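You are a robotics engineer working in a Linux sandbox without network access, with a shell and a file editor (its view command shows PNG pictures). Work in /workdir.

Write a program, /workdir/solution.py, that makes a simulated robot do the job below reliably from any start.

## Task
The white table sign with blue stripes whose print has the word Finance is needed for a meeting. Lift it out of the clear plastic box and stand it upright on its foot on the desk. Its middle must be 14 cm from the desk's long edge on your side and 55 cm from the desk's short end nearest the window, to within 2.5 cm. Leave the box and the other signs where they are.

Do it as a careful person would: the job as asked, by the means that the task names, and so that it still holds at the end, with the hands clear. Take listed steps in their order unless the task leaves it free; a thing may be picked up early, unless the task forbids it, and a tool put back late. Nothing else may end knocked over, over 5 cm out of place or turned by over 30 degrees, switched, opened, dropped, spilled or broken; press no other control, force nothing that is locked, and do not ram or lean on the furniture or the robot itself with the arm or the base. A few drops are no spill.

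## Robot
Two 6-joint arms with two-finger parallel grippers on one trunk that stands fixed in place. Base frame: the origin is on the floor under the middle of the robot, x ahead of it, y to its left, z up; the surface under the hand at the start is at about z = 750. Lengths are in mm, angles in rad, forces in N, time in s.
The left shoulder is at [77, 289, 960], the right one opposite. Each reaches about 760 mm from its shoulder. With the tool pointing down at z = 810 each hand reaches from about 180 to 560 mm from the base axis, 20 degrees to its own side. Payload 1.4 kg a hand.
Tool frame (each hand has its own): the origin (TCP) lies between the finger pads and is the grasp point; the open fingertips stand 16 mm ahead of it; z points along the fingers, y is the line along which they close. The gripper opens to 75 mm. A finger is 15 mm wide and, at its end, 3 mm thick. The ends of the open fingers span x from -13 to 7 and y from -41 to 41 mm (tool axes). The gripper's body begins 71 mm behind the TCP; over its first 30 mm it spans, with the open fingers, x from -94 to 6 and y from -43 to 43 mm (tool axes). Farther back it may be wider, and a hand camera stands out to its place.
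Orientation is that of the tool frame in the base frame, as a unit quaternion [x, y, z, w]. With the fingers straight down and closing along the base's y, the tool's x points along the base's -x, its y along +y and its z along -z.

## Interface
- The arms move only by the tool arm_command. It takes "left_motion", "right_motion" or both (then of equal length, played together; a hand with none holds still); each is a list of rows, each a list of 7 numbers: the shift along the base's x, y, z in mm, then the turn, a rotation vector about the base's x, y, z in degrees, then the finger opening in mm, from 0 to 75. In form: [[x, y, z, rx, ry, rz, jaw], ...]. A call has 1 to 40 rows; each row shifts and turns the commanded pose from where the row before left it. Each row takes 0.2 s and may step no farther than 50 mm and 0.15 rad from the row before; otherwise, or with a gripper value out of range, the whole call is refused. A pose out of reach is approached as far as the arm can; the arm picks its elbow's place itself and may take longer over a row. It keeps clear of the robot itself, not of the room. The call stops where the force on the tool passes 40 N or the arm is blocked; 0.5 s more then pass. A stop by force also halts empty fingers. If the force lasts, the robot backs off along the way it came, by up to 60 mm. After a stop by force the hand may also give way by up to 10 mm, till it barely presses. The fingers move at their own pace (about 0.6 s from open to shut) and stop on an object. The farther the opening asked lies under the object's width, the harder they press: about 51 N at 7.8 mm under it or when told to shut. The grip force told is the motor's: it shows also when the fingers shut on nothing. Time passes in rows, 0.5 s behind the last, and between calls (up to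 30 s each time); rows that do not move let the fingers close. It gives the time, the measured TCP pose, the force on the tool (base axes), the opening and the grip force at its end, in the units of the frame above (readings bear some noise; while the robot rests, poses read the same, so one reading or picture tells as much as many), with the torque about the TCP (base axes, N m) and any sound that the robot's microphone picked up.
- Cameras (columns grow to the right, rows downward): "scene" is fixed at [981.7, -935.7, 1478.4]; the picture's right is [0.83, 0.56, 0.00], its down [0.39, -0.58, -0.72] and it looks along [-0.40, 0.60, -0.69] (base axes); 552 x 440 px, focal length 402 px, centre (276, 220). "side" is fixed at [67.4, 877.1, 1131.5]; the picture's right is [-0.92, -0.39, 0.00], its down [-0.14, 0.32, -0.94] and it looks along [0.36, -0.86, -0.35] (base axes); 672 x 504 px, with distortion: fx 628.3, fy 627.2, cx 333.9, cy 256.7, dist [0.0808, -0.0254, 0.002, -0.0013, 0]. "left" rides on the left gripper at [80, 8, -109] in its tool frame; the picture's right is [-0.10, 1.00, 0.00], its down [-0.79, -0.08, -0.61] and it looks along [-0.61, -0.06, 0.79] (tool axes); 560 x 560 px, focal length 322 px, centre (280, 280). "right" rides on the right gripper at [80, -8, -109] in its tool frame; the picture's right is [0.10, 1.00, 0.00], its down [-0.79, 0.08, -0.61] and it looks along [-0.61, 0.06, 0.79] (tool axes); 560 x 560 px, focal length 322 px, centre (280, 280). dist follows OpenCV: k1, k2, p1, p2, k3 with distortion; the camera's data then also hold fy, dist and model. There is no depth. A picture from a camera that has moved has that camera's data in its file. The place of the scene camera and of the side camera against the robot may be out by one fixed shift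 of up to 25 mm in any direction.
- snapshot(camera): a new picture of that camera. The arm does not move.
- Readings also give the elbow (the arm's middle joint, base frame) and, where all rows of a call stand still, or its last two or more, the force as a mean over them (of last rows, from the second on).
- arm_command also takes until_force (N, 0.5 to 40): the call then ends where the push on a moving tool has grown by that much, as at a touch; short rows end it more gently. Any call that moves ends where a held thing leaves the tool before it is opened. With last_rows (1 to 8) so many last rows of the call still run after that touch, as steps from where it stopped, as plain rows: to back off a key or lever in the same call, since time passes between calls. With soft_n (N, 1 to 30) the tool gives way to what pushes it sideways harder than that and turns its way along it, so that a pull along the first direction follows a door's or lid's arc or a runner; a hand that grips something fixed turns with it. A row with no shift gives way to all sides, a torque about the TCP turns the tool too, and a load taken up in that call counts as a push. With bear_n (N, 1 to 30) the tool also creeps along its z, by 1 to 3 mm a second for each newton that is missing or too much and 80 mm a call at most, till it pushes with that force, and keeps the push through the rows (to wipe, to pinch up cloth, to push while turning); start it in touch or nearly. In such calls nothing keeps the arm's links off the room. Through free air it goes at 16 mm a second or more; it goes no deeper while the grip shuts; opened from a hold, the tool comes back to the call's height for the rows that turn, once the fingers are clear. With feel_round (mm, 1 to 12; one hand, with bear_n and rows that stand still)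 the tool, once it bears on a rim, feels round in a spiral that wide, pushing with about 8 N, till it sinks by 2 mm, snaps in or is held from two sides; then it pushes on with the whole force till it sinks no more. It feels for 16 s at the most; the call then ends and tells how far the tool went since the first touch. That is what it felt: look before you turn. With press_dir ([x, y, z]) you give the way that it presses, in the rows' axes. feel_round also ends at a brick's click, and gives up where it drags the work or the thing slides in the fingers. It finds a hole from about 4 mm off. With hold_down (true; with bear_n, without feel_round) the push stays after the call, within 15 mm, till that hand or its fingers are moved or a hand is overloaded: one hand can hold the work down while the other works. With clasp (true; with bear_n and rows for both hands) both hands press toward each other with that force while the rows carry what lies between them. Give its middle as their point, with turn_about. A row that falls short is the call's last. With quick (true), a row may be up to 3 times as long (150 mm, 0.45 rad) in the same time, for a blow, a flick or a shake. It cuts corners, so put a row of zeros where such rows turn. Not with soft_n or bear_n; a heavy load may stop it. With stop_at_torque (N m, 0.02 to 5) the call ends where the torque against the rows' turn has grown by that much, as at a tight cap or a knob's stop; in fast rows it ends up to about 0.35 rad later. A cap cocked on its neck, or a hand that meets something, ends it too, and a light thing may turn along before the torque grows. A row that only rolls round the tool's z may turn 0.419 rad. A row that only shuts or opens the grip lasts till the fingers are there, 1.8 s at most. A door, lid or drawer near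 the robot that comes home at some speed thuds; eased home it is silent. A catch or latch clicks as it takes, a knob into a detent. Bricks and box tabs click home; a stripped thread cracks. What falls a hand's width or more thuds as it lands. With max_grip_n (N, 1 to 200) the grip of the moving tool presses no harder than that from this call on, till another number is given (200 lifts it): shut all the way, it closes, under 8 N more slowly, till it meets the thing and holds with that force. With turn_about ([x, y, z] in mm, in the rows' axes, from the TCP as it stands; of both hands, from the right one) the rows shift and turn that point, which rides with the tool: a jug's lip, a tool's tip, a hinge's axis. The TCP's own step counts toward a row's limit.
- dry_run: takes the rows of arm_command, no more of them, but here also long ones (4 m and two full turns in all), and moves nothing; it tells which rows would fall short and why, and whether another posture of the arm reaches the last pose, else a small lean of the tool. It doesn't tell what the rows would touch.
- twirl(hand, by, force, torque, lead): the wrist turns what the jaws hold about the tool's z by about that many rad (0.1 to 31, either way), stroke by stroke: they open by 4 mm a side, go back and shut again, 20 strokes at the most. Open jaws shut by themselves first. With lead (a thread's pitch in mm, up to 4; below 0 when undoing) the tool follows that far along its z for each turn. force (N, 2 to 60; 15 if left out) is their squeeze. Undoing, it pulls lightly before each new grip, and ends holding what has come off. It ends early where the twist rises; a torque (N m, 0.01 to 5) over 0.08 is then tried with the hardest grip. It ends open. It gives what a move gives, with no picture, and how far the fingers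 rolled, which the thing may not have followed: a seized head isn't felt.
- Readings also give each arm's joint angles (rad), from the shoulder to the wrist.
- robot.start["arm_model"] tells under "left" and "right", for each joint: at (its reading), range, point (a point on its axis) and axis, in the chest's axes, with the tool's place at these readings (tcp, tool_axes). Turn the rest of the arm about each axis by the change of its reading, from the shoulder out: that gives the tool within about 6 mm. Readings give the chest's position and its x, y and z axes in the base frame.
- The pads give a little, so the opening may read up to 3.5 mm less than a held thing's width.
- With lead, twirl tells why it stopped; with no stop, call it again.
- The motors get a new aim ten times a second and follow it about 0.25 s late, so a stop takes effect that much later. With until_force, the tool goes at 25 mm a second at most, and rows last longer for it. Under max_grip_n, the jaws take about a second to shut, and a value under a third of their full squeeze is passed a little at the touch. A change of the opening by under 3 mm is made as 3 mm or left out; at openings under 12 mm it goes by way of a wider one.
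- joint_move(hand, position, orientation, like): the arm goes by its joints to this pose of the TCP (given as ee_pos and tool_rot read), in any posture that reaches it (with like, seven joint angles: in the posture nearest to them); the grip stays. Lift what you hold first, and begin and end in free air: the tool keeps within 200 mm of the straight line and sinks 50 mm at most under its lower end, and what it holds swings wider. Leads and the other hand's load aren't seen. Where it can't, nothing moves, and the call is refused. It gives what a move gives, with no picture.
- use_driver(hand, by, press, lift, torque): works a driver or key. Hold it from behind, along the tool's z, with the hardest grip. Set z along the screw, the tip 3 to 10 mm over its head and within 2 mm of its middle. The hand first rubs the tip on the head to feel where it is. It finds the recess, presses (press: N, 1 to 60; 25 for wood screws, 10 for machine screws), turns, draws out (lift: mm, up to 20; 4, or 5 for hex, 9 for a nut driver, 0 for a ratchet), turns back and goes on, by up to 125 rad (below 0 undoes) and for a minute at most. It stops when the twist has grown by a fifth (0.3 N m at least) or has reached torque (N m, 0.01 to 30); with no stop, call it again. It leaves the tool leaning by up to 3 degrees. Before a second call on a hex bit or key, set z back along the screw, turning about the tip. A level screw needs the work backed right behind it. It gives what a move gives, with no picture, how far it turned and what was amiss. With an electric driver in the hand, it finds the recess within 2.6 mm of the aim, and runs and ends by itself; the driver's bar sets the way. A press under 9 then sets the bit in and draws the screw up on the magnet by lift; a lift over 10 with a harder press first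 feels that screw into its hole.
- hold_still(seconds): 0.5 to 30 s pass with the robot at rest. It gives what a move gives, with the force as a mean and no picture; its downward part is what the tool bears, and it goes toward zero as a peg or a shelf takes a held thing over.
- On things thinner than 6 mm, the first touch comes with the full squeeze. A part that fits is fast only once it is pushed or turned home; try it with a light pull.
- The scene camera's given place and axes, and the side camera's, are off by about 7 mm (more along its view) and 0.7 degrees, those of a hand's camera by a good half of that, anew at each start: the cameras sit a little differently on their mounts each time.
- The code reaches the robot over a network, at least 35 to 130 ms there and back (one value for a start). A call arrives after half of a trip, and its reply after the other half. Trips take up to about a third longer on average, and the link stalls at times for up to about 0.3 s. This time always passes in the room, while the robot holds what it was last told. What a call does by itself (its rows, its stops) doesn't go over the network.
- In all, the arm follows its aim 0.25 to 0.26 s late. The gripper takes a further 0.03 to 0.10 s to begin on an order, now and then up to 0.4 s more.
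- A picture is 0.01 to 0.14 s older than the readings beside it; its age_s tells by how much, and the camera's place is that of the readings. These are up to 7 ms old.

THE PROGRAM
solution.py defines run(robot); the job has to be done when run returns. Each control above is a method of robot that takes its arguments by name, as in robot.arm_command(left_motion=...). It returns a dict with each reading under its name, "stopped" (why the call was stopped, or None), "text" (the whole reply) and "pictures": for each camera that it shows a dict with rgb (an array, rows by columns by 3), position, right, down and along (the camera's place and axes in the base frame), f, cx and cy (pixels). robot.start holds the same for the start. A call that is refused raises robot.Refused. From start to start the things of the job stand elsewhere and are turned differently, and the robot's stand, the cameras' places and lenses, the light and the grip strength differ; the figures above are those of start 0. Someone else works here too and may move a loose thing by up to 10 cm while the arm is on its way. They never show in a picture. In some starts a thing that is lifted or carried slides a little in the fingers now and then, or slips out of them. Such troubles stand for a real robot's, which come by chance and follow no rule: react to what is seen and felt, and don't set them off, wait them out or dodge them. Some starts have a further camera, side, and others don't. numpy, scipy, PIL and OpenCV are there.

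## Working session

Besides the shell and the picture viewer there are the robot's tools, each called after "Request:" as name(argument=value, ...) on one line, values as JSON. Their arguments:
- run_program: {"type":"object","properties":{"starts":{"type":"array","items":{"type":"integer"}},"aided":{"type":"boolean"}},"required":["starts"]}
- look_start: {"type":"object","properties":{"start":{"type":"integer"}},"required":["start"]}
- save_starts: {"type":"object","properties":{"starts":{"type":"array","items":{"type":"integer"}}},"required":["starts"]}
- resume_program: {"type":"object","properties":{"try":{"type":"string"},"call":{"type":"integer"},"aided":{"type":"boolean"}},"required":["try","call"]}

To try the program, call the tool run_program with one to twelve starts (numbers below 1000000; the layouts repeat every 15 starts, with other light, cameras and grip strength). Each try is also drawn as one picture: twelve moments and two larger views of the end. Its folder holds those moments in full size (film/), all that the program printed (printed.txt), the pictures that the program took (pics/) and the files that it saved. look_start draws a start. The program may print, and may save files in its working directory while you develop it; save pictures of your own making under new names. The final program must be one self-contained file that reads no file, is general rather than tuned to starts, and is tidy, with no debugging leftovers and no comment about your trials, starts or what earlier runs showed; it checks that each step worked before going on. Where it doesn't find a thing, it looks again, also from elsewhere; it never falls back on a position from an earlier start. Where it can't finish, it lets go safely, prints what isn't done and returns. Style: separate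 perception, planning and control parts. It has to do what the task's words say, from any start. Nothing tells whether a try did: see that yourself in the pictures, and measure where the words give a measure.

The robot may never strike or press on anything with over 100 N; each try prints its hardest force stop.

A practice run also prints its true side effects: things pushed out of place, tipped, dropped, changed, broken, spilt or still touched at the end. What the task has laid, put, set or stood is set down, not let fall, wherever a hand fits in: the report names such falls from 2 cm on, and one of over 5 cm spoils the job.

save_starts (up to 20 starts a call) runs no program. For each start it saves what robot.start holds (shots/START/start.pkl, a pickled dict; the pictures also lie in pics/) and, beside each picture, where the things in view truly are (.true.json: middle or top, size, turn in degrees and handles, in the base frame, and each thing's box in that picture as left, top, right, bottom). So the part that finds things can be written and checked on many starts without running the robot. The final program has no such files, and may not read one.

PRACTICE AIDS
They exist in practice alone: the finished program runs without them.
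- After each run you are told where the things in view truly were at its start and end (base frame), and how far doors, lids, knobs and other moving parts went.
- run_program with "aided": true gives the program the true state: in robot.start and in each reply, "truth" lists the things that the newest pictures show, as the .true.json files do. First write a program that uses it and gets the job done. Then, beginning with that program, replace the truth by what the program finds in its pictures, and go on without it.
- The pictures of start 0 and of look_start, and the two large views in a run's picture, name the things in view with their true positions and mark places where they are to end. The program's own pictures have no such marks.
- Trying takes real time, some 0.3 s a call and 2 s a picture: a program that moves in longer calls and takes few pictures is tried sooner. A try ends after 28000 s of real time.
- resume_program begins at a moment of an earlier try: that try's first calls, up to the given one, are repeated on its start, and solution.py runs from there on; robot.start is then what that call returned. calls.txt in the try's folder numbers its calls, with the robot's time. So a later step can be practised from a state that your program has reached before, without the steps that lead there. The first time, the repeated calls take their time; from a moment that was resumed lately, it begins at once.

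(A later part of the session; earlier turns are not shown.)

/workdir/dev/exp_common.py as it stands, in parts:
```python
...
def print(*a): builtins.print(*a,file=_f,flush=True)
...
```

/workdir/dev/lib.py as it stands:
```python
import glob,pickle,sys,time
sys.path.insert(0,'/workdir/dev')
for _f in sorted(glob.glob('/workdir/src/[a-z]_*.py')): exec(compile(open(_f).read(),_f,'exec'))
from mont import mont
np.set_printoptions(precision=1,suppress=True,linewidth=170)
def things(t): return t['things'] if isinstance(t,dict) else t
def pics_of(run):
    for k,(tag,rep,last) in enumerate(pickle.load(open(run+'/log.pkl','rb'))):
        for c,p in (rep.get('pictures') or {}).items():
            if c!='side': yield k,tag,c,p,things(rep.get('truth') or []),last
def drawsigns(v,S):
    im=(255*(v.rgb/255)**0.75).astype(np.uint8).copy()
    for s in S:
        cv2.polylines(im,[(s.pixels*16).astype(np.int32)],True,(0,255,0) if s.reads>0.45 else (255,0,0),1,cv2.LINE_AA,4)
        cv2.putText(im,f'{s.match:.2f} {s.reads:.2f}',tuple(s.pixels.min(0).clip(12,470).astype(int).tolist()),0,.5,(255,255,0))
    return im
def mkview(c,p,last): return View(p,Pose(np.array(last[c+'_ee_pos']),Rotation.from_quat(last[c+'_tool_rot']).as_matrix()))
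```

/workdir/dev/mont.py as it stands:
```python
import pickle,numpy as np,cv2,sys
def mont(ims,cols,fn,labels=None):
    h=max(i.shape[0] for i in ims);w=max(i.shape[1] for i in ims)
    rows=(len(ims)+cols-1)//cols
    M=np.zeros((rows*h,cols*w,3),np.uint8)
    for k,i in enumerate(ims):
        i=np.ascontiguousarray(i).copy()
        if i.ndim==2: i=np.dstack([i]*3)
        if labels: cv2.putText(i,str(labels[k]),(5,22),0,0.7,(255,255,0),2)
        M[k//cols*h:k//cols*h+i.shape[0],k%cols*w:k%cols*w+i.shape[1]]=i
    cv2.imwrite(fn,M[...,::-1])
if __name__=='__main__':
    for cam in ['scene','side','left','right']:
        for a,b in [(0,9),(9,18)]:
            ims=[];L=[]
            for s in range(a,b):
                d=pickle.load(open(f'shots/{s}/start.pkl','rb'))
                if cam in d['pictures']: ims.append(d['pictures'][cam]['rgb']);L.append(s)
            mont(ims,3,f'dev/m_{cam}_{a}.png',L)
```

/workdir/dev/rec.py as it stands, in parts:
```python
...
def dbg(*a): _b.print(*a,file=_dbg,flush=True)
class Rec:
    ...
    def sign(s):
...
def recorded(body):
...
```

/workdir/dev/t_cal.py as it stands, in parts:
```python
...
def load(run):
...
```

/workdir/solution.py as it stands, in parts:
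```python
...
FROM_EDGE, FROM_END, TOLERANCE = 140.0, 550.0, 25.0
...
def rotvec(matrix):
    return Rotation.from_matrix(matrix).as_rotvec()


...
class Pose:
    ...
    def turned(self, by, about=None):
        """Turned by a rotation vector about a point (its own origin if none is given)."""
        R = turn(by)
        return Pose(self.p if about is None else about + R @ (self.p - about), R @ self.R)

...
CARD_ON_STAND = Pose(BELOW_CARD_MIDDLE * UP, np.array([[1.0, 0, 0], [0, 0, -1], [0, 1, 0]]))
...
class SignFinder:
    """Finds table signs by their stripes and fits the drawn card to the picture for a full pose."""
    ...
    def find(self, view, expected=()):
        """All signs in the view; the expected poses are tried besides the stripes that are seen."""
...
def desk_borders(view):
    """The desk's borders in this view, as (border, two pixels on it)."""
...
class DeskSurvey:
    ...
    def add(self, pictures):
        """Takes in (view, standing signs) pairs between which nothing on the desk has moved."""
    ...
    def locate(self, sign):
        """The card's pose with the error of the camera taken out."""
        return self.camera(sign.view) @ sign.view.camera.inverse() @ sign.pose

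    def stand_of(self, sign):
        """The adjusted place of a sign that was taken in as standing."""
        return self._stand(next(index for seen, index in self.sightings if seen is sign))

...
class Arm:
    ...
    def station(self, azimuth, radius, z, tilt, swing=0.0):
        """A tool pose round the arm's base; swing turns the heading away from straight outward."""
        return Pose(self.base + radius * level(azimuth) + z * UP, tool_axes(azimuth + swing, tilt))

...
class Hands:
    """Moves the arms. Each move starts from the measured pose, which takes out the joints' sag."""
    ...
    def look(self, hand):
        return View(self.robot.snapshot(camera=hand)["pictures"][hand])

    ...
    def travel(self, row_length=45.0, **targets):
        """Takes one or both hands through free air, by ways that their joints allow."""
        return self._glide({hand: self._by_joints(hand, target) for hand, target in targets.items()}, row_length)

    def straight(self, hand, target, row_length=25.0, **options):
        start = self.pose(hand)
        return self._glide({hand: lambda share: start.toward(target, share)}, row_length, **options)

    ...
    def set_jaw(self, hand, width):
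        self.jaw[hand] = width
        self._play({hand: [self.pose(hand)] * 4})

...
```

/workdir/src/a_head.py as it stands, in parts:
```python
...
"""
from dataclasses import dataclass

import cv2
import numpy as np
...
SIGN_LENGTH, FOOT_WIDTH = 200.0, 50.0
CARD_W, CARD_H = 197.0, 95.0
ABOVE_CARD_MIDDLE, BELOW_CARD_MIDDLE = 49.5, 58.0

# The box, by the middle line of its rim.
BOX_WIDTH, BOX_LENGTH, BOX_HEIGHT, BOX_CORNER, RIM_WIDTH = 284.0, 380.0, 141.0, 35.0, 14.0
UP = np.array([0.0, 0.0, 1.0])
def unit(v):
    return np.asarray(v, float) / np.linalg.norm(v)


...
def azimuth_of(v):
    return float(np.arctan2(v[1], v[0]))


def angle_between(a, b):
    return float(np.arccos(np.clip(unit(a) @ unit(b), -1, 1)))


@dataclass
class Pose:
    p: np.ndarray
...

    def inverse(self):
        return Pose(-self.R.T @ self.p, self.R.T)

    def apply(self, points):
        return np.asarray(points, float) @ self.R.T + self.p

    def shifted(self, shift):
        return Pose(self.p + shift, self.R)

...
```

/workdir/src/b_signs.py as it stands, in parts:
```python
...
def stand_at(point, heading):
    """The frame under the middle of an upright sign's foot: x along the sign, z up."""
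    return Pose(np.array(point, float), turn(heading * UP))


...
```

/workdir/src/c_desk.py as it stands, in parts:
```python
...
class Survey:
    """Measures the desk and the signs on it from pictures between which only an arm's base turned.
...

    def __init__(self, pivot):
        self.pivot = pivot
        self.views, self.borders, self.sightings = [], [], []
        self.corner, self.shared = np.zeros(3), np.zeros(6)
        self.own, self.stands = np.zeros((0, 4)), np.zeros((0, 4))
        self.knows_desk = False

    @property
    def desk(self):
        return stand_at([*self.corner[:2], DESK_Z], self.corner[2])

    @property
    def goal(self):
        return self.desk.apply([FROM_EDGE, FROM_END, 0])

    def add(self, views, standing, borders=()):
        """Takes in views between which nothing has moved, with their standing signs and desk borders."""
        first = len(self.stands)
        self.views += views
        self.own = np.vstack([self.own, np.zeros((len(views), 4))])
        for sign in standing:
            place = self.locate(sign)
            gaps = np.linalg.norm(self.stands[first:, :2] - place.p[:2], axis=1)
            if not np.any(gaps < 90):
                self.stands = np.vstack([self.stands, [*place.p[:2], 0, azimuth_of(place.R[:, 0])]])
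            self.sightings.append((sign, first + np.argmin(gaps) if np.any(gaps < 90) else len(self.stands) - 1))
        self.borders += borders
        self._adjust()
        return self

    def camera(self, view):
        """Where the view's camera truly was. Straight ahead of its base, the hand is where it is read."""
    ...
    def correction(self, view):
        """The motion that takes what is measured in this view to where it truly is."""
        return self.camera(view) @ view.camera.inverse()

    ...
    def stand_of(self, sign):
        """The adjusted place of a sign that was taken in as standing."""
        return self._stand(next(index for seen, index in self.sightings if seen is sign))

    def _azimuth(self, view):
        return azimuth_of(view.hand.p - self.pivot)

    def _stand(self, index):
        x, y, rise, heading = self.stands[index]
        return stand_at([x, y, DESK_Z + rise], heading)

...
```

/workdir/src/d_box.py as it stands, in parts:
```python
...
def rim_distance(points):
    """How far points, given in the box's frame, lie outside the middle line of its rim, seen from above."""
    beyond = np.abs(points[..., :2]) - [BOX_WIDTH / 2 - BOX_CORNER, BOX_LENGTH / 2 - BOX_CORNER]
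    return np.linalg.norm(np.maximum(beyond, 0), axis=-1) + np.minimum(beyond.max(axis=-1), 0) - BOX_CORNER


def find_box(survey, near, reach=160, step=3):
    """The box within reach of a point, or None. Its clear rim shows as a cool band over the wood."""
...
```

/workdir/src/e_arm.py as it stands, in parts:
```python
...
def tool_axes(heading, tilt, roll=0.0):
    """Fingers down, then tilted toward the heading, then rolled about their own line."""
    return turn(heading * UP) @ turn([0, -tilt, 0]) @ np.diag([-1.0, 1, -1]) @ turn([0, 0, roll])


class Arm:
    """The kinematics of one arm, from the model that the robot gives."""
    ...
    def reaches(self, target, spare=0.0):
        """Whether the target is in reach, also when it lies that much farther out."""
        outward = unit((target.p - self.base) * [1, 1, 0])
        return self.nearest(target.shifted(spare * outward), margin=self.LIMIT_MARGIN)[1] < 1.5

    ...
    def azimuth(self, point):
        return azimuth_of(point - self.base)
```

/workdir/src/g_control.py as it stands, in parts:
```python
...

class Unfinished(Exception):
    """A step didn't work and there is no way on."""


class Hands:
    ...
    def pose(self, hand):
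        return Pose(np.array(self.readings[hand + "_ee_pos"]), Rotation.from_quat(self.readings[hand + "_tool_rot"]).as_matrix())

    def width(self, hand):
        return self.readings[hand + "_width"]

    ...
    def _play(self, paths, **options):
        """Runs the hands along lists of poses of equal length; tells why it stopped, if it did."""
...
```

```bash
cd /workdir; python - <<'E'
s=open('src/a_head.py').read()
s=s.replace("from dataclasses import dataclass\n","from dataclasses import dataclass\nfrom itertools import product\n")
s=s.replace("ABOVE_CARD_MIDDLE, BELOW_CARD_MIDDLE = 49.5, 58.0\n","ABOVE_CARD_MIDDLE, BELOW_CARD_MIDDLE = 49.5, 58.0\nSIGN_HEIGHT = ABOVE_CARD_MIDDLE + BELOW_CARD_MIDDLE\n")
s=s.replace('''@dataclass
class Pose:''','''def wrapped(angle):
    return (angle + np.pi) % (2 * np.pi) - np.pi


def righting(axis):
    """The least turn that makes this axis point up."""
    return np.cross(axis, UP) / np.sinc(angle_between(axis, UP) / np.pi)


def apart(a, b):
    """The distance between two points, seen from above."""
    return float(np.linalg.norm((a - b)[:2]))


@dataclass
class Pose:''')
s=s.replace('''    def inverse(self):''','''    @property
    def heading(self):
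        return azimuth_of(self.R[:, 0])

    def inverse(self):''')
open('src/a_head.py','w').write(s)
s=open('src/c_desk.py').read()
s=s.replace("azimuth_of(place.R[:, 0])","place.heading")
s=s.replace('''        return self._stand(next(index for seen, index in self.sightings if seen is sign))
''','''        return self._stand(next(index for seen, index in self.sightings if seen is sign))

    def all_stands(self):
        return [self._stand(index) for index in range(len(self.stands))]
''')
open('src/c_desk.py','w').write(s)
s=open('src/g_control.py').read()
s=s.replace('''class Unfinished(Exception):
    """A step didn't work and there is no way on."""''','''class Setback(Exception):
    """A step didn't work; the job goes on with a fresh look at the desk."""''')
s+='''

    def holds(self, hand):
        return self.jaw[hand] == 0 and 1.5 < self.width(hand) < 9

    def nudge(self, hand, shift):
        """One short step of the commanded pose, and time to settle."""
        start = self.pose(hand)
        return self._play({hand: [start] + [start.shifted(shift)] * 2})

    def lower_to_touch(self, hand, at_most, step=5.0, lag_at_touch=8.0):
        """Lowers in steps till the soft arm stays behind its command; tells whether it did.

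        The push is then taken back, so that the hand doesn't sink when the fingers open.
        """
        top, commanded, lag = self.pose(hand).p[2], 0.0, 0.0
        while commanded < at_most + lag_at_touch and lag < lag_at_touch and self.holds(hand):
            self.nudge(hand, -step * UP)
            commanded += step
            lag = commanded - (top - self.pose(hand).p[2])
        if lag >= lag_at_touch:
            self.nudge(hand, (lag - step) * UP)
        return lag >= lag_at_touch
'''
s=s.replace("* 4})\n\n\n    def holds","* 4})\n\n    def holds")
open('src/g_control.py','w').write(s)
E
cat > src/f_plan.py <<'E'


def block(*spans):
    """Points that fill a block, about 10 mm apart."""
    return np.array(list(product(*(np.linspace(low, high, int(np.ceil((high - low) / 10)) + 1) for low, high in spans))))


def outside(*excesses):
    """The least distance of points from a solid, given how far they exceed it along its axes."""
    excess = np.column_stack(excesses)
    return float(np.min(np.linalg.norm(np.maximum(excess, 0), axis=1) + np.minimum(excess.max(axis=1), 0)))


# The hand in its tool frame: the gripper's body, its motor, the camera's stalk and the camera.
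HAND_BODY = np.vstack([block((-94, 6), (-45, 45), (-101, -71)), block((-76, -12), (-32, 32), (-190, -101)),
                       block((-12, 85), (-15, 15), (-137, -123)), block((80, 106), (-22, 22), (-141, -113))])
FINGERS = block((-13, 7), (-36, 36), (-71, 16))
SIGN_FOOT = block((-SIGN_LENGTH / 2, SIGN_LENGTH / 2), (-FOOT_WIDTH / 2, FOOT_WIDTH / 2), (0, 0))

SLIDE_ROOM = 45.0  # how far a held sign may sink in the fingers


@dataclass
class Scene:
    """What one look round has shown. Signs are given by their stands."""

    desk: Pose
    goal: np.ndarray
    sign: Pose
    others: list
    box: Pose

    @property
    def sign_in_box(self):
        return rim_distance(self.box.inverse().apply(self.sign.p)) < 0

    def clearance(self, points):
        """How far the points stay from the box and from the other signs."""
        local = self.box.inverse().apply(points)
        walls = outside(np.abs(rim_distance(local)) - RIM_WIDTH / 2, local[:, 2] - BOX_HEIGHT)
        return min([walls] + [sign_clearance(stand, points) for stand in self.others])


def sign_clearance(stand, points):
    x, y, z = stand.inverse().apply(points).T
    return outside(np.abs(x) - SIGN_LENGTH / 2, np.abs(y) - FOOT_WIDTH / 2, z - SIGN_HEIGHT)


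def pointing_outward(stand, arm):
    """A sign looks the same from both ends: this gives its stand with x leading away from the arm."""
    return stand if stand.R[:, 0] @ ((stand.p - arm.base) * [1, 1, 0]) > 0 else Pose(stand.p, stand.R * [-1, -1, 1])


def close_views(arm, stand):
    """Tool poses from which the hand's camera sees the whole card from near, the easiest first."""
    stand = pointing_outward(stand, arm)
    poses = [stand @ Pose(np.array([-back, side * 55, 235]), tool_axes(-side * np.radians(36), np.radians(26)))
             for back in (75, 110) for side in sorted((1, -1), key=lambda side: side * wrapped(arm.azimuth(stand.p) - stand.heading - 0.2))]
    return [pose for pose in poses if arm.reaches(pose)]


def carrying_height(scene, goal):
    """How far to lift: over the rim from inside the box or on a long way, else just off the desk."""
    return BOX_HEIGHT + SLIDE_ROOM + 30 if scene.sign_in_box or apart(scene.sign.p, goal) > 120 else 25.0


def plan_grip(arm, scene):
    """The tool's pose in the sign's frame, or None: deep, clear of the rim, and if it can be, good for the goal too.

    The fingers close on the two faces and lean within the sign's plane, which lengthens the reach.
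    """
    stand, rated = scene.sign, []
    for tilt, offset, depth in product(range(0, 36, 5), range(0, 66, 5), range(40, 61, 3)):
        grip = Pose(np.array([-offset, 0, SIGN_HEIGHT - depth]), tool_axes(0, np.radians(tilt)))
        body, fingers = ((stand @ grip).apply(points) for points in (HAND_BODY, FINGERS))
        room = min(scene.clearance(np.vstack([body, fingers])), sign_clearance(stand, body))
        if room > 4:
            rated.append((depth + 2 * min(room, 11) - 0.1 * offset - 0.1 * tilt, grip))
    lifted = stand.shifted(carrying_height(scene, scene.goal) * UP)
    at_goal = stand_at(scene.goal, arm.azimuth(scene.goal) + 0.15 * np.clip(stand.heading - arm.azimuth(stand.p), -1, 1))
    in_reach = [grip for _, grip in sorted(rated, key=lambda entry: -entry[0])
                if arm.reaches(stand @ grip, 10) and arm.reaches(lifted @ grip)]
    return next((grip for grip in in_reach if arm.reaches(at_goal @ grip, 20)),
                max(in_reach, key=lambda grip: -grip.p[0] * 0.2 + 60 * grip.R[0, 2], default=None))


def plan_place(arm, scene, grip):
    """The stand nearest to the goal at which this grip can set the sign down with room to spare, or None."""
    points = np.vstack([grip.apply(HAND_BODY), grip.apply(FINGERS), SIGN_FOOT])
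    for shift in sorted(block((-160, 160), (-160, 160), (0, 0)), key=np.linalg.norm):
        spot, rated = scene.goal + shift, []
        easiest = scene.sign.heading + arm.azimuth(spot) - arm.azimuth(scene.sign.p)
        for swing in np.radians(np.arange(-40, 41, 5)):
            stand = stand_at(spot, easiest + swing)
            room = scene.clearance(stand.apply(points))
            if room > 22 and scene.desk.inverse().apply(stand.apply(SIGN_FOOT))[:, 0].min() > 25:
                rated.append((min(room, 65) - 30 * abs(swing), stand))
        for _, stand in sorted(rated, key=lambda entry: -entry[0]):
            if arm.reaches(stand @ grip, 10):
                return stand
    return None


def within_reach(arm, target):
    """The target, drawn toward the arm's base as far as it has to be."""
    inward = unit((arm.base - target.p) * [1, 1, 0])
    poses = (target.shifted(distance * inward) for distance in range(0, 120, 5))
    return next((pose for pose in poses if arm.reaches(pose)), target)
E
cd dev; cat > t_plan.py <<'E'
from lib import *
st=pickle.load(open('../shots/0/start.pkl','rb'));L,R=Arm(st,'left'),Arm(st,'right')
lay=[(390,-200,569,74),(340,-200,519,240),(390,-150,472,221),(340,-150,519,328),(440,-250,619,244),(390,-200,569,132),(340,-250,519,214),(390,-150,521,221),(390,-200,569,238),(340,-150,519,340),(340,-250,519,73),(340,-200,519,95),(390,-150,569,185),(390,-250,569,197),(440,-250,619,217)]
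for k,(gx,gy,bx,by) in enumerate(lay):
    g=np.array([gx,gy,750.]);b=np.array([bx,by,750.])
    sc=Scene(stand_at(g-[140,550,0],0),g,stand_at(b,0),[stand_at(b+[-123,-643,0],-.1),stand_at(b+[192,-451,0],-1.17)],stand_at(b,0))
    t=time.time();gr=plan_grip(L,sc);t1=time.time();pl=plan_place(L,sc,gr);t2=time.time()
    body=(sc.sign@gr).apply(HAND_BODY)
    o=f'{k} off {-gr.p[0]:.0f} depth {SIGN_HEIGHT-gr.p[2]:.0f} tilt {np.degrees(np.arcsin(gr.R[0,2])):.0f} rim {sc.clearance(body):.0f} top {sign_clearance(sc.sign,body):.0f} views {len(close_views(L,sc.sign))} | place {(pl.p-g)[:2]} head {np.degrees(pl.heading):.0f} rad {np.degrees(L.azimuth(g)):.0f} room {sc.clearance(pl.apply(np.vstack([gr.apply(HAND_BODY),SIGN_FOOT]))):.0f} t {t1-t:.1f} {t2-t1:.1f}'
    sc.sign=pointing_outward(pl.shifted([20,10,0]),R);gr=plan_grip(R,sc);pl=plan_place(R,sc,gr)
    print(o,f'| R off {-gr.p[0]:.0f} depth {SIGN_HEIGHT-gr.p[2]:.0f} tilt {np.degrees(np.arcsin(gr.R[0,2])):.0f} views {len(close_views(R,sc.sign))} {(pl.p-g)[:2]} {np.degrees(pl.heading):.0f}')
E
python t_plan.py
```

```text
0 off 65 depth 49 tilt 30 rim 11 top 11 views 2 | place [0. 0.] head -23 rad -57 room 64 t 4.1 0.0 | R off -0 depth 58 tilt 0 views 4 [0. 0.] -23
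1 off 65 depth 58 tilt 10 rim 16 top 11 views 4 | place [0. 0.] head -53 rad -61 room 81 t 2.9 0.0 | R off -0 depth 58 tilt 0 views 2 [0. 0.] -54
2 off 60 depth 58 tilt 10 rim 11 top 11 views 4 | place [0. 0.] head -43 rad -54 room 77 t 1.8 0.0 | R off -0 depth 58 tilt 0 views 2 [0. 0.] -43
3 off 60 depth 58 tilt 10 rim 11 top 11 views 4 | place [0. 0.] head -32 rad -58 room 67 t 2.9 0.0 | R off -0 depth 58 tilt 0 views 2 [0. 0.] -22
4 off 65 depth 49 tilt 35 rim 7 top 12 views 4 | place [0. 0.] head -30 rad -55 room 54 t 4.1 0.1 | R off -0 depth 58 tilt 0 views 4 [0. 0.] -11
5 off 65 depth 58 tilt 20 rim 8 top 7 views 3 | place [0. 0.] head -38 rad -57 room 97 t 3.9 0.0 | R off -0 depth 58 tilt 0 views 2 [0. 0.] -39
6 off 65 depth 55 tilt 20 rim 11 top 10 views 4 | place [0. 0.] head -42 rad -63 room 68 t 3.1 0.0 | R off -0 depth 58 tilt 0 views 2 [0. 0.] -34
7 off 65 depth 58 tilt 10 rim 16 top 11 views 4 | place [0. 0.] head -44 rad -54 room 93 t 2.9 0.0 | R off -0 depth 58 tilt 0 views 2 [0. 0.] -44
8 off 55 depth 52 tilt 20 rim 11 top 13 views 4 | place [0. 0.] head -50 rad -57 room 86 t 3.6 0.0 | R off -0 depth 58 tilt 0 views 2 [0. 0.] -50
9 off 60 depth 58 tilt 10 rim 11 top 11 views 4 | place [0. 0.] head -23 rad -58 room 68 t 2.9 0.0 | R off -0 depth 58 tilt 0 views 2 [0. 0.] -13
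10 off 65 depth 55 tilt 20 rim 11 top 10 views 2 | place [0. 0.] head -42 rad -63 room 86 t 3.7 0.0 | R off -0 depth 58 tilt 0 views 2 [0. 0.] -43
11 off 55 depth 52 tilt 20 rim 11 top 13 views 3 | place [0. 0.] head -37 rad -61 room 68 t 3.6 0.0 | R off -0 depth 58 tilt 0 views 2 [0. 0.] -37
12 off 55 depth 52 tilt 20 rim 11 top 13 views 4 | place [0. 0.] head -41 rad -54 room 96 t 3.8 0.0 | R off -0 depth 58 tilt 0 views 2 [0. 0.] -41
13 off 65 depth 49 tilt 30 rim 11 top 11 views 4 | place [0. 0.] head -48 rad -59 room 79 t 3.8 0.0 | R off -0 depth 58 tilt 0 views 2 [0. 0.] -49
14 off 65 depth 49 tilt 35 rim 7 top 12 views 3 | place [0. 0.] head -42 rad -55 room 65 t 4.1 0.0 | R off -0 depth 58 tilt 0 views 2 [0. 0.] -33
```

```bash
cd /workdir; python - <<'E'
s=open('src/f_plan.py').read()
old=s[s.index("def plan_grip("):s.index("def plan_place(")]
new='''def plan_grip(arm, scene):
    """The tool's pose in the sign's frame, or None: deep, clear of the rim and, if it can be, good for the goal too.

    The fingers close on the two faces and lean within the sign's plane, which lengthens the reach.
    """
    stand, grips = scene.sign, []
    for tilt, offset in product(range(0, 36, 5), range(0, 66, 5)):
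        rated = []
        for depth in range(40, 61, 3):
            grip = Pose(np.array([-offset, 0, SIGN_HEIGHT - depth]), tool_axes(0, np.radians(tilt)))
            points = (stand @ grip).apply(HAND)
            room = min(scene.clearance(points), sign_clearance(stand, points[:len(HAND_BODY)]))
            rated.append((depth + 2 * min(room, 11) - 0.15 * offset - 0.1 * tilt, room, grip))
        grips.append(max(rated, key=lambda entry: entry[0]))
    grips = [grip for _, room, grip in sorted(grips, key=lambda entry: -entry[0]) if room > 4]
    lifted = stand.shifted(scene.carrying_height * UP)
    at_goal = stand_at(scene.goal + 30 * UP, arm.azimuth(scene.goal))
    for places in (((at_goal, 25), (lifted, 0), (stand, 10)), ((at_goal, 0), (lifted, 0), (stand, 10)), ((lifted, 0), (stand, 10))):
        for grip in grips:
            if all(arm.reaches(place @ grip, spare) for place, spare in places):
                return grip
    return None


'''
s=s.replace(old,new)
old=s[s.index("def carrying_height("):s.index("def plan_grip(")]
s=s.replace(old,'')
s=s.replace('''    def clearance(self, points):''','''    @property
    def far_to_go(self):
        return self.sign_in_box or apart(self.sign.p, self.goal) > 120

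    @property
    def carrying_height(self):
        return BOX_HEIGHT + SLIDE_ROOM + 30 if self.far_to_go else 30.0

    def clearance(self, points):''')
s=s.replace("FINGERS = block((-13, 7), (-36, 36), (-71, 16))","HAND = np.vstack([HAND_BODY, block((-13, 7), (-36, 36), (-71, 16))])")
s=s.replace("np.vstack([grip.apply(HAND_BODY), grip.apply(FINGERS), SIGN_FOOT])","np.vstack([grip.apply(HAND), SIGN_FOOT])")
open('src/f_plan.py','w').write(s)
E
cat > src/h_job.py <<'E'


# ============================================================================================
# The job
# ============================================================================================

# Postures to look round in: radius, height, tilt and swing of the tool, and the azimuths of the base (degrees).
LOOKOUTS = {
    "left": [(335, 1070, 26, -52, (17, -10)), (300, 1070, 22, 40, (-40, -18, 5)), (290, 1070, 20, -35, (45, 20, -5, -30))],
    "right": [(220, 1040, 13, 0, (35, 10, -15, -35, -55)), (205, 1060, 15, 0, (45, 22, 0, -22, -42, -62))],
}
TRAVEL_Z = 1020.0
GOOD_ENOUGH = 0.55 * TOLERANCE


class Job:
    """Looks round, moves the sign and looks again, till the sign stands where it should."""

    ROUNDS = 8

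    def __init__(self, robot):
        self.robot, self.hands, self.finder = robot, Hands(robot), SignFinder()
        self.desk_survey = None
        self.box = None
        self.let_go_at = None
        self.ruled_out = []

    def run(self):
        problem = "the sign has not been looked for"
        for rounds_left in range(self.ROUNDS, -1, -1):
            try:
                self.raise_hands()
                scene = self.look_round()
                miss = apart(scene.sign.p, scene.goal)
                problem = f"the sign stands {miss:.0f} mm from its place"
                if not scene.sign_in_box and miss < (GOOD_ENOUGH if rounds_left > self.ROUNDS // 2 else 0.8 * TOLERANCE):
                    print(f"Done: {problem}.")
                    return
                if rounds_left:
                    self.move_sign(scene)
            except (Setback, self.robot.Refused) as setback:
                problem = str(setback)
                print(f"Setback: {problem}.")
        print(f"Not done: {problem}.")

    # ---- Looking round

    def raise_hands(self):
        """Takes the hands up over everything, and shuts the fingers so that they hide little."""
        hands = self.hands
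        for hand, arm in hands.arms.items():
            pose = hands.pose(hand)
            if pose.p[2] < TRAVEL_Z - 25:
                hands.straight(hand, within_reach(arm, pose.shifted((TRAVEL_Z - pose.p[2]) * UP)), 40)
            hands.jaw[hand] = 0.0

    def sweep(self, hand, lookout):
        """Takes pictures while the arm turns at its base; gives their survey and the signs in them."""
        (radius, z, *angles), azimuths = lookout[:4], np.radians(lookout[4])
        arm, views = self.hands.arms[hand], []
        if self.hands.travel(**{hand: arm.station(azimuths[0], radius, z, *np.radians(angles))}):
            raise Setback(f"the {hand} hand was stopped on its way to look round")
        for azimuth in azimuths:
            if views:
                self.hands.swing(hand, azimuth)
            views.append(self.hands.look(hand))
        expected = [] if self.let_go_at is None else [self.let_go_at @ CARD_ON_STAND]
        signs = [sign for view in views for sign in self.finder.find(view, expected)]
        borders = [line for view in views for line in desk_borders(view)] if hand == "right" else []
        return Survey(arm.base).add(views, [sign for sign in signs if sign.standing], borders), signs

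    def likeliest(self, survey, signs):
        """The sighting most likely to be of the wanted sign, or None."""
        def likelihood(sign):
            place = survey.locate(sign).p
            if any(apart(place, other) < 60 for other in self.ruled_out):
                return 0
            known = self.let_go_at is not None and apart(place, self.let_go_at.p) < 70
            return sign.reads + 0.25 * known - max(0.0, 0.8 - sign.visible) - 0.1 * (sign.area < 2500)

        best = max((sign for sign in signs if sign.standing), key=likelihood, default=None)
        return best if best is not None and likelihood(best) > 0.52 else None

    def look_round(self):
        """Finds the desk, the box and the signs, from further places as long as one of them is missing."""
        left, left_signs = self.sweep("left", LOOKOUTS["left"][0])
        for lookout in LOOKOUTS["right"]:
            right, right_signs = self.sweep("right", lookout)
            if right.knows_desk:
                break
        else:
            raise Setback("the desk's edge and end were not found")
        self.desk_survey = right
        sighting = self.likeliest(right, right_signs) if self.box else None
        sign = right.stand_of(sighting) if sighting else None
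        if sign is not None and rim_distance(self.box.inverse().apply(sign.p)) < 0:
            sign = None
        others = right.all_stands()
        for lookout in LOOKOUTS["left"]:
            if lookout is not LOOKOUTS["left"][0]:
                left, left_signs = self.sweep("left", lookout)
            others += [stand for stand in left.all_stands() if all(apart(stand.p, other.p) > 120 for other in others)]
            sighting = self.likeliest(left, left_signs)
            if sign is None and sighting:
                sign = left.stand_of(sighting)
            if sign is not None:
                self.box = find_box(left, (self.box or sign).p) or self.box
                if self.box:
                    return Scene(right.desk, right.goal, sign, [other for other in others if apart(other.p, sign.p) > 100], self.box)
        raise Setback("the sign was not found" if sign is None else "the box was not found")

    def look_closely(self, hand, stand):
        """Reads and measures the sign from near, with the hand that is to take it.

        Gives its stand, and the turn by which that hand truly differs from its readings there.
        """
        hands, arm = self.hands, self.hands.arms[hand]
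        for pose in close_views(arm, stand)[:3]:
            if hands.travel(**{hand: pose}):
                raise Setback(f"the {hand} hand was stopped on its way to the sign")
            view = hands.look(hand)
            standing = [sign for sign in self.finder.find(view, [stand @ CARD_ON_STAND]) if sign.standing]
            near = [sign for sign in standing if apart(sign.pose.p, stand.p) < 130 and sign.visible > 0.7 and sign.match > 0.8]
            sign = max(near, key=lambda sign: sign.reads, default=None)
            if sign is not None and sign.wanted:
                survey = Survey(arm.base).add([view], standing)
                return survey.stand_of(sign), survey.correction(view).R
            if sign is not None and sign.match > 0.9 and sign.reads < 0.5:
                self.ruled_out.append(stand.p)
                raise Setback("the sign that was looked at is another one")
        raise Setback("the sign could not be read from near")

    def look_at_held(self, hand, grip):
        """The true frame under the foot of the sign that the left hand holds, by the right hand's camera, or None."""
        expected = self.hands.pose(hand) @ grip.inverse()
        survey, arm = self.desk_survey, self.hands.arms["right"]
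        for aside in np.radians((35, 45, 28)):
            self.hands.swing("right", arm.azimuth(expected.p) - aside)
            view = self.hands.look("right")
            survey.add([view], [], list(desk_borders(view)))
            guesses = [survey.correction(view).inverse() @ expected.shifted(-slide * UP) @ CARD_ON_STAND for slide in (0, SLIDE_ROOM)]
            for sign in self.finder.find(view, guesses):
                seen = survey.locate(sign) @ CARD_ON_STAND.inverse()
                if np.linalg.norm(seen.p - expected.p) < 100 and sign.lean < 0.6 and sign.reads > 0.35 and sign.match > 0.6:
                    return seen if seen.R[:, 0] @ expected.R[:, 0] > 0 else Pose(seen.p, seen.R * [-1, -1, 1])
        return None

    # ---- Moving the sign

    def move_sign(self, scene):
        hand = "left" if scene.sign_in_box or scene.sign.p[1] > 0 else "right"
        arm, surveyed = self.hands.arms[hand], scene.sign
        stand, error = self.look_closely(hand, surveyed)
        if apart(stand.p, surveyed.p) > 40:
            self.let_go_at = stand
            raise Setback("the sign has been moved")
        if scene.sign_in_box:
            scene.box = stand @ pointing_outward(surveyed, arm).inverse() @ scene.box if False else scene.box.shifted(stand.p - surveyed.p)
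        elif not scene.far_to_go:
            scene.goal = scene.goal + (stand.p - surveyed.p) * [1, 1, 0]
        scene.sign = pointing_outward(stand, arm)
        grip = plan_grip(arm, scene)
        place = grip and plan_place(arm, scene, grip)
        if place is None:
            raise Setback("no grip was found that takes the sign to its place")
        held = scene.sign @ grip
        self.take(hand, Pose(held.p, error.T @ held.R))
        self.carry(hand, scene, grip, place)
        self.set_down(hand, place)

    def take(self, hand, pose):
        """Comes down over the sign in stages, making sure that nothing is in the way, and grips it."""
        hands = self.hands
        hands.jaw[hand] = 62.0
        stopped = hands.travel(**{hand: pose.shifted(115 * UP)})
        hands.look(hand)
        for height in (70, 35, 10, 0):
            stopped = stopped or hands.straight(hand, pose.shifted(height * UP), 15, until_force=15)
            if stopped or hands.pose(hand).p[2] > pose.p[2] + height + 12:
                raise Setback("the hand met something on its way down")
        hands.set_jaw(hand, 0.0)
        if not hands.holds(hand):
            hands.set_jaw(hand, 62.0)
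            raise Setback("the fingers did not get hold of the sign")

    def check_hold(self, hand, stopped):
        if not self.hands.holds(hand):
            self.hands.set_jaw(hand, 62.0)
            raise Setback("the sign slipped out of the fingers")

    def carry(self, hand, scene, grip, place):
        """Lifts the sign straight up and brings it level over its place."""
        hands, arm = self.hands, self.hands.arms[hand]
        start, lift = hands.pose(hand), scene.carrying_height * UP
        self.let_go_at = scene.sign
        for share in (0.3, 1):
            self.check_hold(hand, hands.straight(hand, start.shifted(share * lift)))
        if not scene.far_to_go:
            self.check_hold(hand, hands.straight(hand, start.shifted(lift + place.p - scene.sign.p).turned((place.heading - scene.sign.heading) * UP, about=place.p)))
            self.foot_height = lift[2]
            return
        self.check_hold(hand, hands.travel(35, **{hand: within_reach(arm, place.shifted(lift) @ grip)}))
        self.let_go_at = place
        self.foot_height = SLIDE_ROOM + 45
        self.check_hold(hand, hands.straight(hand, within_reach(arm, place.shifted(self.foot_height * UP) @ grip)))
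        for height in (35, 18) if hand == "left" else ():
            seen = self.look_at_held(hand, grip)
            if seen is None:
                break
            target = hands.pose(hand).turned(righting(seen.R[:, 2]), about=seen.p).shifted(place.p + height * UP - seen.p)
            grip = seen.inverse() @ hands.pose(hand)
            self.foot_height = height
            self.check_hold(hand, hands.straight(hand, within_reach(arm, target), 15))

    def set_down(self, hand, place):
        hands = self.hands
        self.let_go_at = place
        hands.lower_to_touch(hand, self.foot_height + 20)
        hands.set_jaw(hand, 50.0)


def run(robot):
    Job(robot).run()
E
cat > dev/tail.py <<'E'
_run=run
def _body(r):
    global print
    r.Refused=r.r.Refused
    def print(*a): dbg('PRINT',*a); _b.print(*a)
    def spy(obj,name,fmt):
        f=getattr(obj,name) if not isinstance(obj,dict) else obj[name]
        def g(*a,**k):
            o=f(*a,**k)
            try: dbg('    >>',name,fmt(o,*a))
            except Exception as e: dbg('    >>',name,'?',o is None)
            return o
        if isinstance(obj,dict): obj[name]=g
        else: setattr(obj,name,g)
    P=lambda p:None if p is None else f'{p.p} h{np.degrees(p.heading):.0f} up{np.degrees(p.R[:2,2])}'
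    spy(Job,'look_round',lambda s,*a:f'goal {s.goal} sign {P(s.sign)} box {P(s.box)} others {[o.p[:2] for o in s.others]}')
    spy(Job,'look_closely',lambda o,*a:f'{P(o[0])} err {np.degrees(rotvec(o[1]))}')
    spy(Job,'look_at_held',lambda o,*a:P(o))
    spy(SignFinder,'find',lambda o,*a:' '.join(f'[{s.pose.p} l{np.degrees(s.lean):.0f} m{s.match:.2f} r{s.reads:.2f} v{s.visible:.1f} a{s.area:.0f}]' for s in o if s.match>.7 or s.reads>.35))
    spy(globals(),'plan_grip',lambda g,*a:f'off {-g.p[0]:.0f} depth {SIGN_HEIGHT-g.p[2]:.0f} tilt {np.degrees(np.arcsin(g.R[0,2])):.0f}')
    spy(globals(),'plan_place',lambda o,*a:P(o))
    spy(Hands,'lower_to_touch',lambda o,*a:o)
    _run(r)
run=recorded(_body)
E
cat > dev/mk.sh <<'E'
#!/bin/sh
cd /workdir; cat src/[a-z]_*.py dev/rec.py dev/tail.py > solution.py; python -c "import solution" ; rm -f dbg.txt
E
chmod +x dev/mk.sh; dev/mk.sh; cd dev; python t_plan.py | cut -c1-125
```

```text
0 off 65 depth 49 tilt 30 rim 11 top 11 views 2 | place [0. 0.] head -23 rad -57 room 64 t 0.9 0.0 | R off -0 depth 58 tilt 0
1 off 55 depth 55 tilt 15 rim 13 top 12 views 4 | place [0. 0.] head -53 rad -61 room 81 t 0.7 0.0 | R off -0 depth 58 tilt 0
2 off 60 depth 58 tilt 10 rim 11 top 11 views 4 | place [0. 0.] head -43 rad -54 room 77 t 0.7 0.0 | R off -0 depth 58 tilt 0
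3 off 60 depth 58 tilt 10 rim 11 top 11 views 4 | place [0. 0.] head -32 rad -58 room 67 t 0.6 0.0 | R off -0 depth 58 tilt 0
4 off 65 depth 49 tilt 35 rim 7 top 12 views 4 | place [0. 0.] head -30 rad -55 room 54 t 1.0 0.0 | R off -0 depth 58 tilt 0 
5 off 65 depth 52 tilt 25 rim 11 top 10 views 3 | place [0. 0.] head -38 rad -57 room 97 t 0.8 0.0 | R off -0 depth 58 tilt 0
6 off 65 depth 52 tilt 25 rim 11 top 10 views 4 | place [0. 0.] head -42 rad -63 room 68 t 0.8 0.0 | R off -0 depth 58 tilt 0
7 off 65 depth 58 tilt 10 rim 16 top 11 views 4 | place [0. 0.] head -44 rad -54 room 93 t 0.7 0.0 | R off -0 depth 58 tilt 0
8 off 60 depth 55 tilt 20 rim 10 top 10 views 4 | place [0. 0.] head -50 rad -57 room 86 t 0.8 0.0 | R off -0 depth 58 tilt 0
9 off 60 depth 58 tilt 10 rim 11 top 11 views 4 | place [0. 0.] head -23 rad -58 room 68 t 0.7 0.0 | R off -0 depth 58 tilt 0
10 off 65 depth 52 tilt 25 rim 11 top 10 views 2 | place [0. 0.] head -37 rad -63 room 91 t 0.9 0.0 | R off -0 depth 58 tilt 
11 off 55 depth 52 tilt 20 rim 11 top 13 views 3 | place [0. 0.] head -37 rad -61 room 68 t 0.9 0.0 | R off -0 depth 58 tilt 
12 off 55 depth 52 tilt 20 rim 11 top 13 views 4 | place [0. 0.] head -41 rad -54 room 96 t 0.9 0.0 | R off -0 depth 58 tilt 
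13 off 65 depth 49 tilt 30 rim 11 top 11 views 4 | place [0. 0.] head -48 rad -59 room 79 t 0.9 0.0 | R off -0 depth 58 tilt 
14 off 65 depth 49 tilt 35 rim 7 top 12 views 3 | place [0. 0.] head -42 rad -55 room 65 t 1.1 0.0 | R off -0 depth 58 tilt 0
```

Request:
run_program(starts=[1], aided=true)

```text
start 1: the program ran to its end; ended at 259 s after 174 calls; force stops 0; side effects: none; picture: runs/010_start1/film.png
truly, at the start (base frame, mm): table sign middle [520.0, 238.0, 808.0], turned 0.0 degrees; right desk top [490.0, -130.0, 750.0], turned -90.0 degrees; left latch of the clear box middle [517.0, 448.0, 860.0], turned to 158.0 degrees (shut 0.0, open 158.0); right latch of the clear box middle [521.0, 32.0, 860.0], turned to 158.0 degrees (shut 0.0, open 158.0); table sign middle [600.0, 650.0, 804.0], turned -76.0 degrees; table sign middle [396.0, -403.0, 804.0], turned 174.0 degrees; clear storage box middle [519.0, 240.0, 822.0], turned -89.0 degrees
truly, at the end (base frame, mm): table sign middle [352.0, -199.0, 804.0], turned -57.0 degrees; right desk top [490.0, -130.0, 750.0], turned -90.0 degrees; clear storage box middle [519.0, 240.0, 822.0], turned -89.0 degrees; left latch of the clear box middle [517.0, 448.0, 860.0], turned to 158.0 degrees (shut 0.0, open 158.0); right latch of the clear box middle [521.0, 32.0, 860.0], turned to 158.0 degrees (shut 0.0, open 158.0); table sign middle [396.0, -403.0, 804.0], turned 174.0 degrees
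truly, parts that move: left latch of the clear box turns from 0 (shut) to 158 (open) degrees: 158 at the start, 158 to 158 on the way, 158 at the end; right latch of the clear box turns from 0 (shut) to 158 (open) degrees: 158 at the start, 158 to 158 on the way, 158 at the end
Done: the sign stands 14 mm from its place.
```

```bash
cd /workdir; grep -v "snapshot\|sweep .* t \|sweep/" runs/010_start1/dbg.txt | sed 's/_body\///; s/run\///; s/move_sign\///' | cut -c1-230 | head -n 60
```

```text
  1 raise_hands/straight l t 1.4 n 4 d [-33.2 -30.4  68.9] at [ 281.8  504.3 1012.8] F [-1.1, -0.1, -2.3] w 75.0   | S [520. 238. 808.] y0 t0 foot754
  2 raise_hands/straight r t 2.6 n 3 d [-8.2 -5.8 35.4] at [ 299.9 -129.1 1016.4] F [-0.3, 0.4, -3.1] w 75.0   | S [520. 238. 808.] y0 t0 foot754
    >> find [[529.7 258.7 810.4] l2 m0.95 r0.80 v0.9 a5900]
    >> find [[524.5 250.8 816.4] l1 m0.97 r0.82 v0.8 a9569] [[ 439.8 -404.   795.6] l2 m0.93 r0.34 v0.9 a2850]
    >> find [[ 524.7 1060.5  834.7] l3 m0.93 r0.45 v0.9 a1553] [[ 747.9 -161.7  840.7] l4 m0.95 r0.19 v1.0 a5710]
    >> find [[510.7 252.  814.6] l5 m0.88 r0.68 v0.8 a5977]
    >> find [[ 721.5 -199.6  817.5] l6 m0.95 r0.20 v1.0 a5009]
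    >> find [[ 820.9 -181.7  818.5] l120 m0.76 r0.04 v0.4 a6040]
    >> find 
    >> look_round goal [ 341.9 -195.   750. ] sign [520.4 241.  751.2] h-178 up[0. 0.] box [520.4 241.  750. ] h2 up[0. 0.] others [array([ 541.8, 1046.1]), array([ 717.5, -189.3]), array([ 416.7, -409.6])]
 17 g/look_closely/travel l t 22.1 n 7 d [ 53.2  52.4 -88.5] at [444.2 291.9 992.9] F [0.2, -0.3, 2.5] w 0.0   | S [520. 238. 808.] y0 t0 foot754
    >> find [[527.3 248.6 817.5] l1 m0.97 r0.81 v1.0 a11260] [[ 524.1 -440.6  790.5] l11 m0.73 r0.40 v0.8 a4666]
    >> look_closely [524.  246.4 750.8] h-176 up[0. 0.] err [-0.6  1.1  0. ]
    >> plan_grip off 55 depth 55 tilt 15
    >> plan_place [ 341.9 -195.   750. ] h-50 up[0. 0.]
 19 take/travel l t 25.9 n 10 d [ 24.9 -49.3 -74.6] at [465.9 245.4 915.8] F [-5.3, 1.7, -1.6] w 62.4   | S [520. 238. 808.] y0 t0 foot754
 21 take/straight l t 28.6 n 5 d [  3.2  -2.8 -42.5] at [475.  240.3 878.1] F [-1.3, 0.9, 1.3] w 62.4   | S [520. 238. 808.] y0 t0 foot754
 22 take/straight l t 30.9 n 5 d [ -5.9   2.3 -39.8] at [468.2 241.7 839.3] F [-4.2, 0.4, 2.1] w 62.4   | S [520. 238. 808.] y0 t0 foot754
 23 take/straight l t 32.8 n 3 d [  0.9   0.9 -26. ] at [470.  242.6 811.8] F [0.4, -0.5, 2.1] w 62.4   | S [520. 238. 808.] y0 t0 foot754
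 24 take/straight l t 34.0 n 3 d [-0.9 -0.  -8.5] at [470.  243.2 803.6] F [0.3, -0.5, 1.1] w 62.4   | S [520. 238. 808.] y0 t0 foot754
 25 take/set_jaw l t 35.6 n 3 d [0. 0. 0.] at [469.1 244.3 803.2] F [0.1, 0.2, 2.5] w 3.6   | S [521. 247. 808.] y0 t0 foot754
 26 carry/straight l t 37.2 n 5 d [ 0.   0.  64.8] at [461.6 244.9 851.2] F [0.3, 0.5, -3.3] w 3.6   | S [508. 248. 814.] y0 t3 foot756
 27 carry/straight l t 40.0 n 11 d [  7.5  -0.6 168. ] at [ 471.4  243.7 1027.2] F [-6.1, -0.4, -5.0] w 3.6   | S [516. 247. 985.] y0 t6 foot921
 28 carry/travel l t 44.5 n 19 d [-200.9 -330.9   -8.7] at [ 273.2  -85.  1020.8] F [2.2, -1.9, -0.2] w 3.6   | S [ 304. -106.  963.] y-53 t15 foot885
 29 carry/straight l t 47.1 n 10 d [  33.1  -68.1 -128.3] at [ 304.6 -152.2  891.6] F [-4.1, 8.0, -3.0] w 3.6   | S [ 338. -171.  833.] y-54 t16 foot754
 30 carry/g/look_at_held/swing r t 49.5 n 9 d [ 86.5 126.   -0. ] at [ 272.4 -355.5 1042.2] F [1.4, -1.2, 1.1] w 0.0   | S [ 338. -171.  833.] y-54 t16 foot754
    >> find [[ 721.5 -194.9  817.2] l6 m0.95 r0.23 v1.0 a5118] [[ 480.  -118.7  625. ] l31 m0.85 r0.07 v1.0 a8015] [[ 478.7 -128.8  756.2] l130 m0.71 r-0.03 v0.7 a12103]
 32 carry/g/look_at_held/swing r t 51.8 n 3 d [-12.4 -35.    0. ] at [ 259.9 -389.7 1042.1] F [-0.9, 0.9, -3.1] w 0.0   | S [ 337. -171.  833.] y-54 t16 foot754
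    >> find [[ 716.2 -202.6  808.9] l7 m0.95 r0.25 v1.0 a6153] [[ 340.4 -185.5  814.4] l12 m0.95 r0.27 v0.6 a25569]
 34 carry/g/look_at_held/swing r t 54.5 n 5 d [17.4 61.7 -0. ] at [ 278.  -328.2 1043.1] F [-1.1, 0.0, -2.0] w 0.0   | S [ 337. -171.  833.] y-54 t16 foot754
    >> find [[ 342.3 -180.2  832.5] l12 m0.94 r0.80 v0.9 a15323] [[ 764.4 -113.4  779.4] l14 m0.84 r0.29 v0.8 a4410] [[ 452.2 -137.5  794.1] l123 m0.72 r-0.04 v0.6 a12556]
    >> look_at_held [ 324.  -158.4  782.9] h-51 up[  9.7 -12.9]
 36 carry/straight l t 57.4 n 5 d [ -0.2 -12.7  -6.9] at [ 304.1 -161.9  870.7] F [3.4, -5.3, -2.3] w 3.6   | S [ 344. -189.  820.] y-54 t1 foot763
 37 carry/g/look_at_held/swing r t 58.6 n 3 d [ -4.2 -22.9  -0. ] at [ 274.1 -348.8 1042.9] F [-0.5, 0.4, -0.8] w 0.0   | S [ 343. -189.  820.] y-54 t1 foot763
    >> find [[ 790.4 -188.1  783.6] l14 m0.93 r0.30 v1.0 a4335] [[ 477.6 -152.6  639. ] l83 m0.81 r0.19 v1.0 a7449]
 39 carry/g/look_at_held/swing r t 60.5 n 3 d [-12.6 -38.6  -0. ] at [ 261.5 -387.  1043.1] F [1.0, 2.1, 0.0] w 0.0   | S [ 343. -189.  820.] y-54 t1 foot763
    >> find [[ 717.3 -202.7  808.4] l7 m0.95 r0.22 v1.0 a6059] [[ 468.6 -153.7  637.6] l78 m0.82 r0.19 v1.0 a10038]
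 41 carry/g/look_at_held/swing r t 63.7 n 5 d [16.6 62.4  0. ] at [ 278.6 -325.7 1043.2] F [-0.9, -0.4, -1.2] w 0.0   | S [ 343. -189.  820.] y-54 t1 foot763
    >> find [[ 479.8 -154.   643.5] l87 m0.80 r0.24 v1.0 a6602] [[ 759.2 -116.4  782.9] l13 m0.84 r0.27 v0.8 a4446]
    >> look_at_held None
 43 set_down/g/lower_to_touch/nudge l t 66.1 n 2 d [ 0.  0. -5.] at [ 302.6 -161.2  867. ] F [2.2, -4.4, -1.5] w 3.6   | S [ 342. -188.  816.] y-54 t2 foot760
 44 set_down/g/lower_to_touch/nudge l t 67.3 n 2 d [ 0.  0. -5.] at [ 302.9 -162.1  864.6] F [2.6, -4.1, -1.5] w 3.6   | S [ 343. -189.  814.] y-54 t1 foot758
 45 set_down/g/lower_to_touch/nudge l t 68.3 n 2 d [ 0.  0. -5.] at [ 302.5 -161.8  861.6] F [2.9, -4.0, -0.9] w 3.6   | S [ 343. -189.  811.] y-54 t1 foot756
 46 set_down/g/lower_to_touch/nudge l t 69.3 n 2 d [ 0.  0. -5.] at [ 302.9 -161.6  858.9] F [2.1, -3.2, -0.8] w 3.6   | S [ 343. -189.  809.] y-54 t1 foot753
 47 set_down/g/lower_to_touch/nudge l t 70.3 n 2 d [0.  0.  3.2] at [ 303.  -161.6  859.1] F [0.2, -1.9, -1.3] w 3.6   | S [ 343. -189.  809.] y-54 t1 foot754
    >> lower_to_touch True
 48 set_down/set_jaw l t 71.9 n 3 d [0. 0. 0.] at [ 304.4 -163.8  860.6] F [0.8, -0.3, -1.5] w 49.8   | S [ 342. -190.  804.] y-53 t0 foot750
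 49 raise_hands/straight l t 73.9 n 7 d [  0.    0.  159.4] at [ 306.6 -168.  1029.8] F [-2.3, 5.7, -3.6] w 49.8   | S [ 342. -190.  804.] y-53 t0 foot750
    >> find [[ 379.7 -166.3  797.8] l2 m0.92 r0.65 v0.7 a3773] [[ 444.9 -377.4  789.1] l0 m0.70 r0.37 v0.8 a4204]
    >> find [[ 373.3 -187.   802. ] l2 m0.95 r0.74 v0.9 a3116] [[ 439.3 -399.1  797.5] l1 m0.80 r0.22 v1.0 a2882]
    >> find [[ 365.3 -167.8  818.1] l5 m0.92 r0.82 v1.0 a7801] [[ 524.8 1064.8  834.7] l2 m0.93 r0.42 v1.0 a1580] [[ 745.9 -161.1  841.6] l4 m0.95 r0.26 v1.0 a5831]
    >> find [[ 359.  -189.   811.3] l4 m0.92 r0.83 v1.0 a8390]
    >> find [[ 346.2 -204.1  801. ] l4 m0.93 r0.82 v1.0 a13716] [[ 777.  -190.7  788.9] l12 m0.93 r0.20 v1.0 a4619]
    >> find [[ 823.  -179.3  819.5] l120 m0.75 r0.03 v0.4 a6204]
    >> find 
    >> look_round goal [ 343.4 -200.6  750. ] sign [ 345.6 -184.   751.3] h-51 up[0. 0.] box [523.4 235.  750. ] h2 up[0. 0.] others [array([ 544. , 1043.2]), array([ 725.7, -191.3]), array([ 415.2, -412.9])]
 64 g/look_closely/travel r t 99.4 n 14 d [ 69.5 321.9 -52.5] at [ 255.1 -159.8  988.1] F [1.8, 1.2, 0.5] w 0.0   | S [ 342. -190.  804.] y-53 t0 foot750
    >> find [[ 356.1 -172.6  818.1] l4 m0.92 r0.75 v1.0 a9938] [[ 422.8 -382.8  822.3] l3 m0.96 r0.46 v1.0 a8124]
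    >> look_closely [ 347.  -173.8  749.9] h-49 up[0. 0.] err [-0.4  3.2  0. ]
    >> plan_grip off -0 depth 58 tilt 0
```

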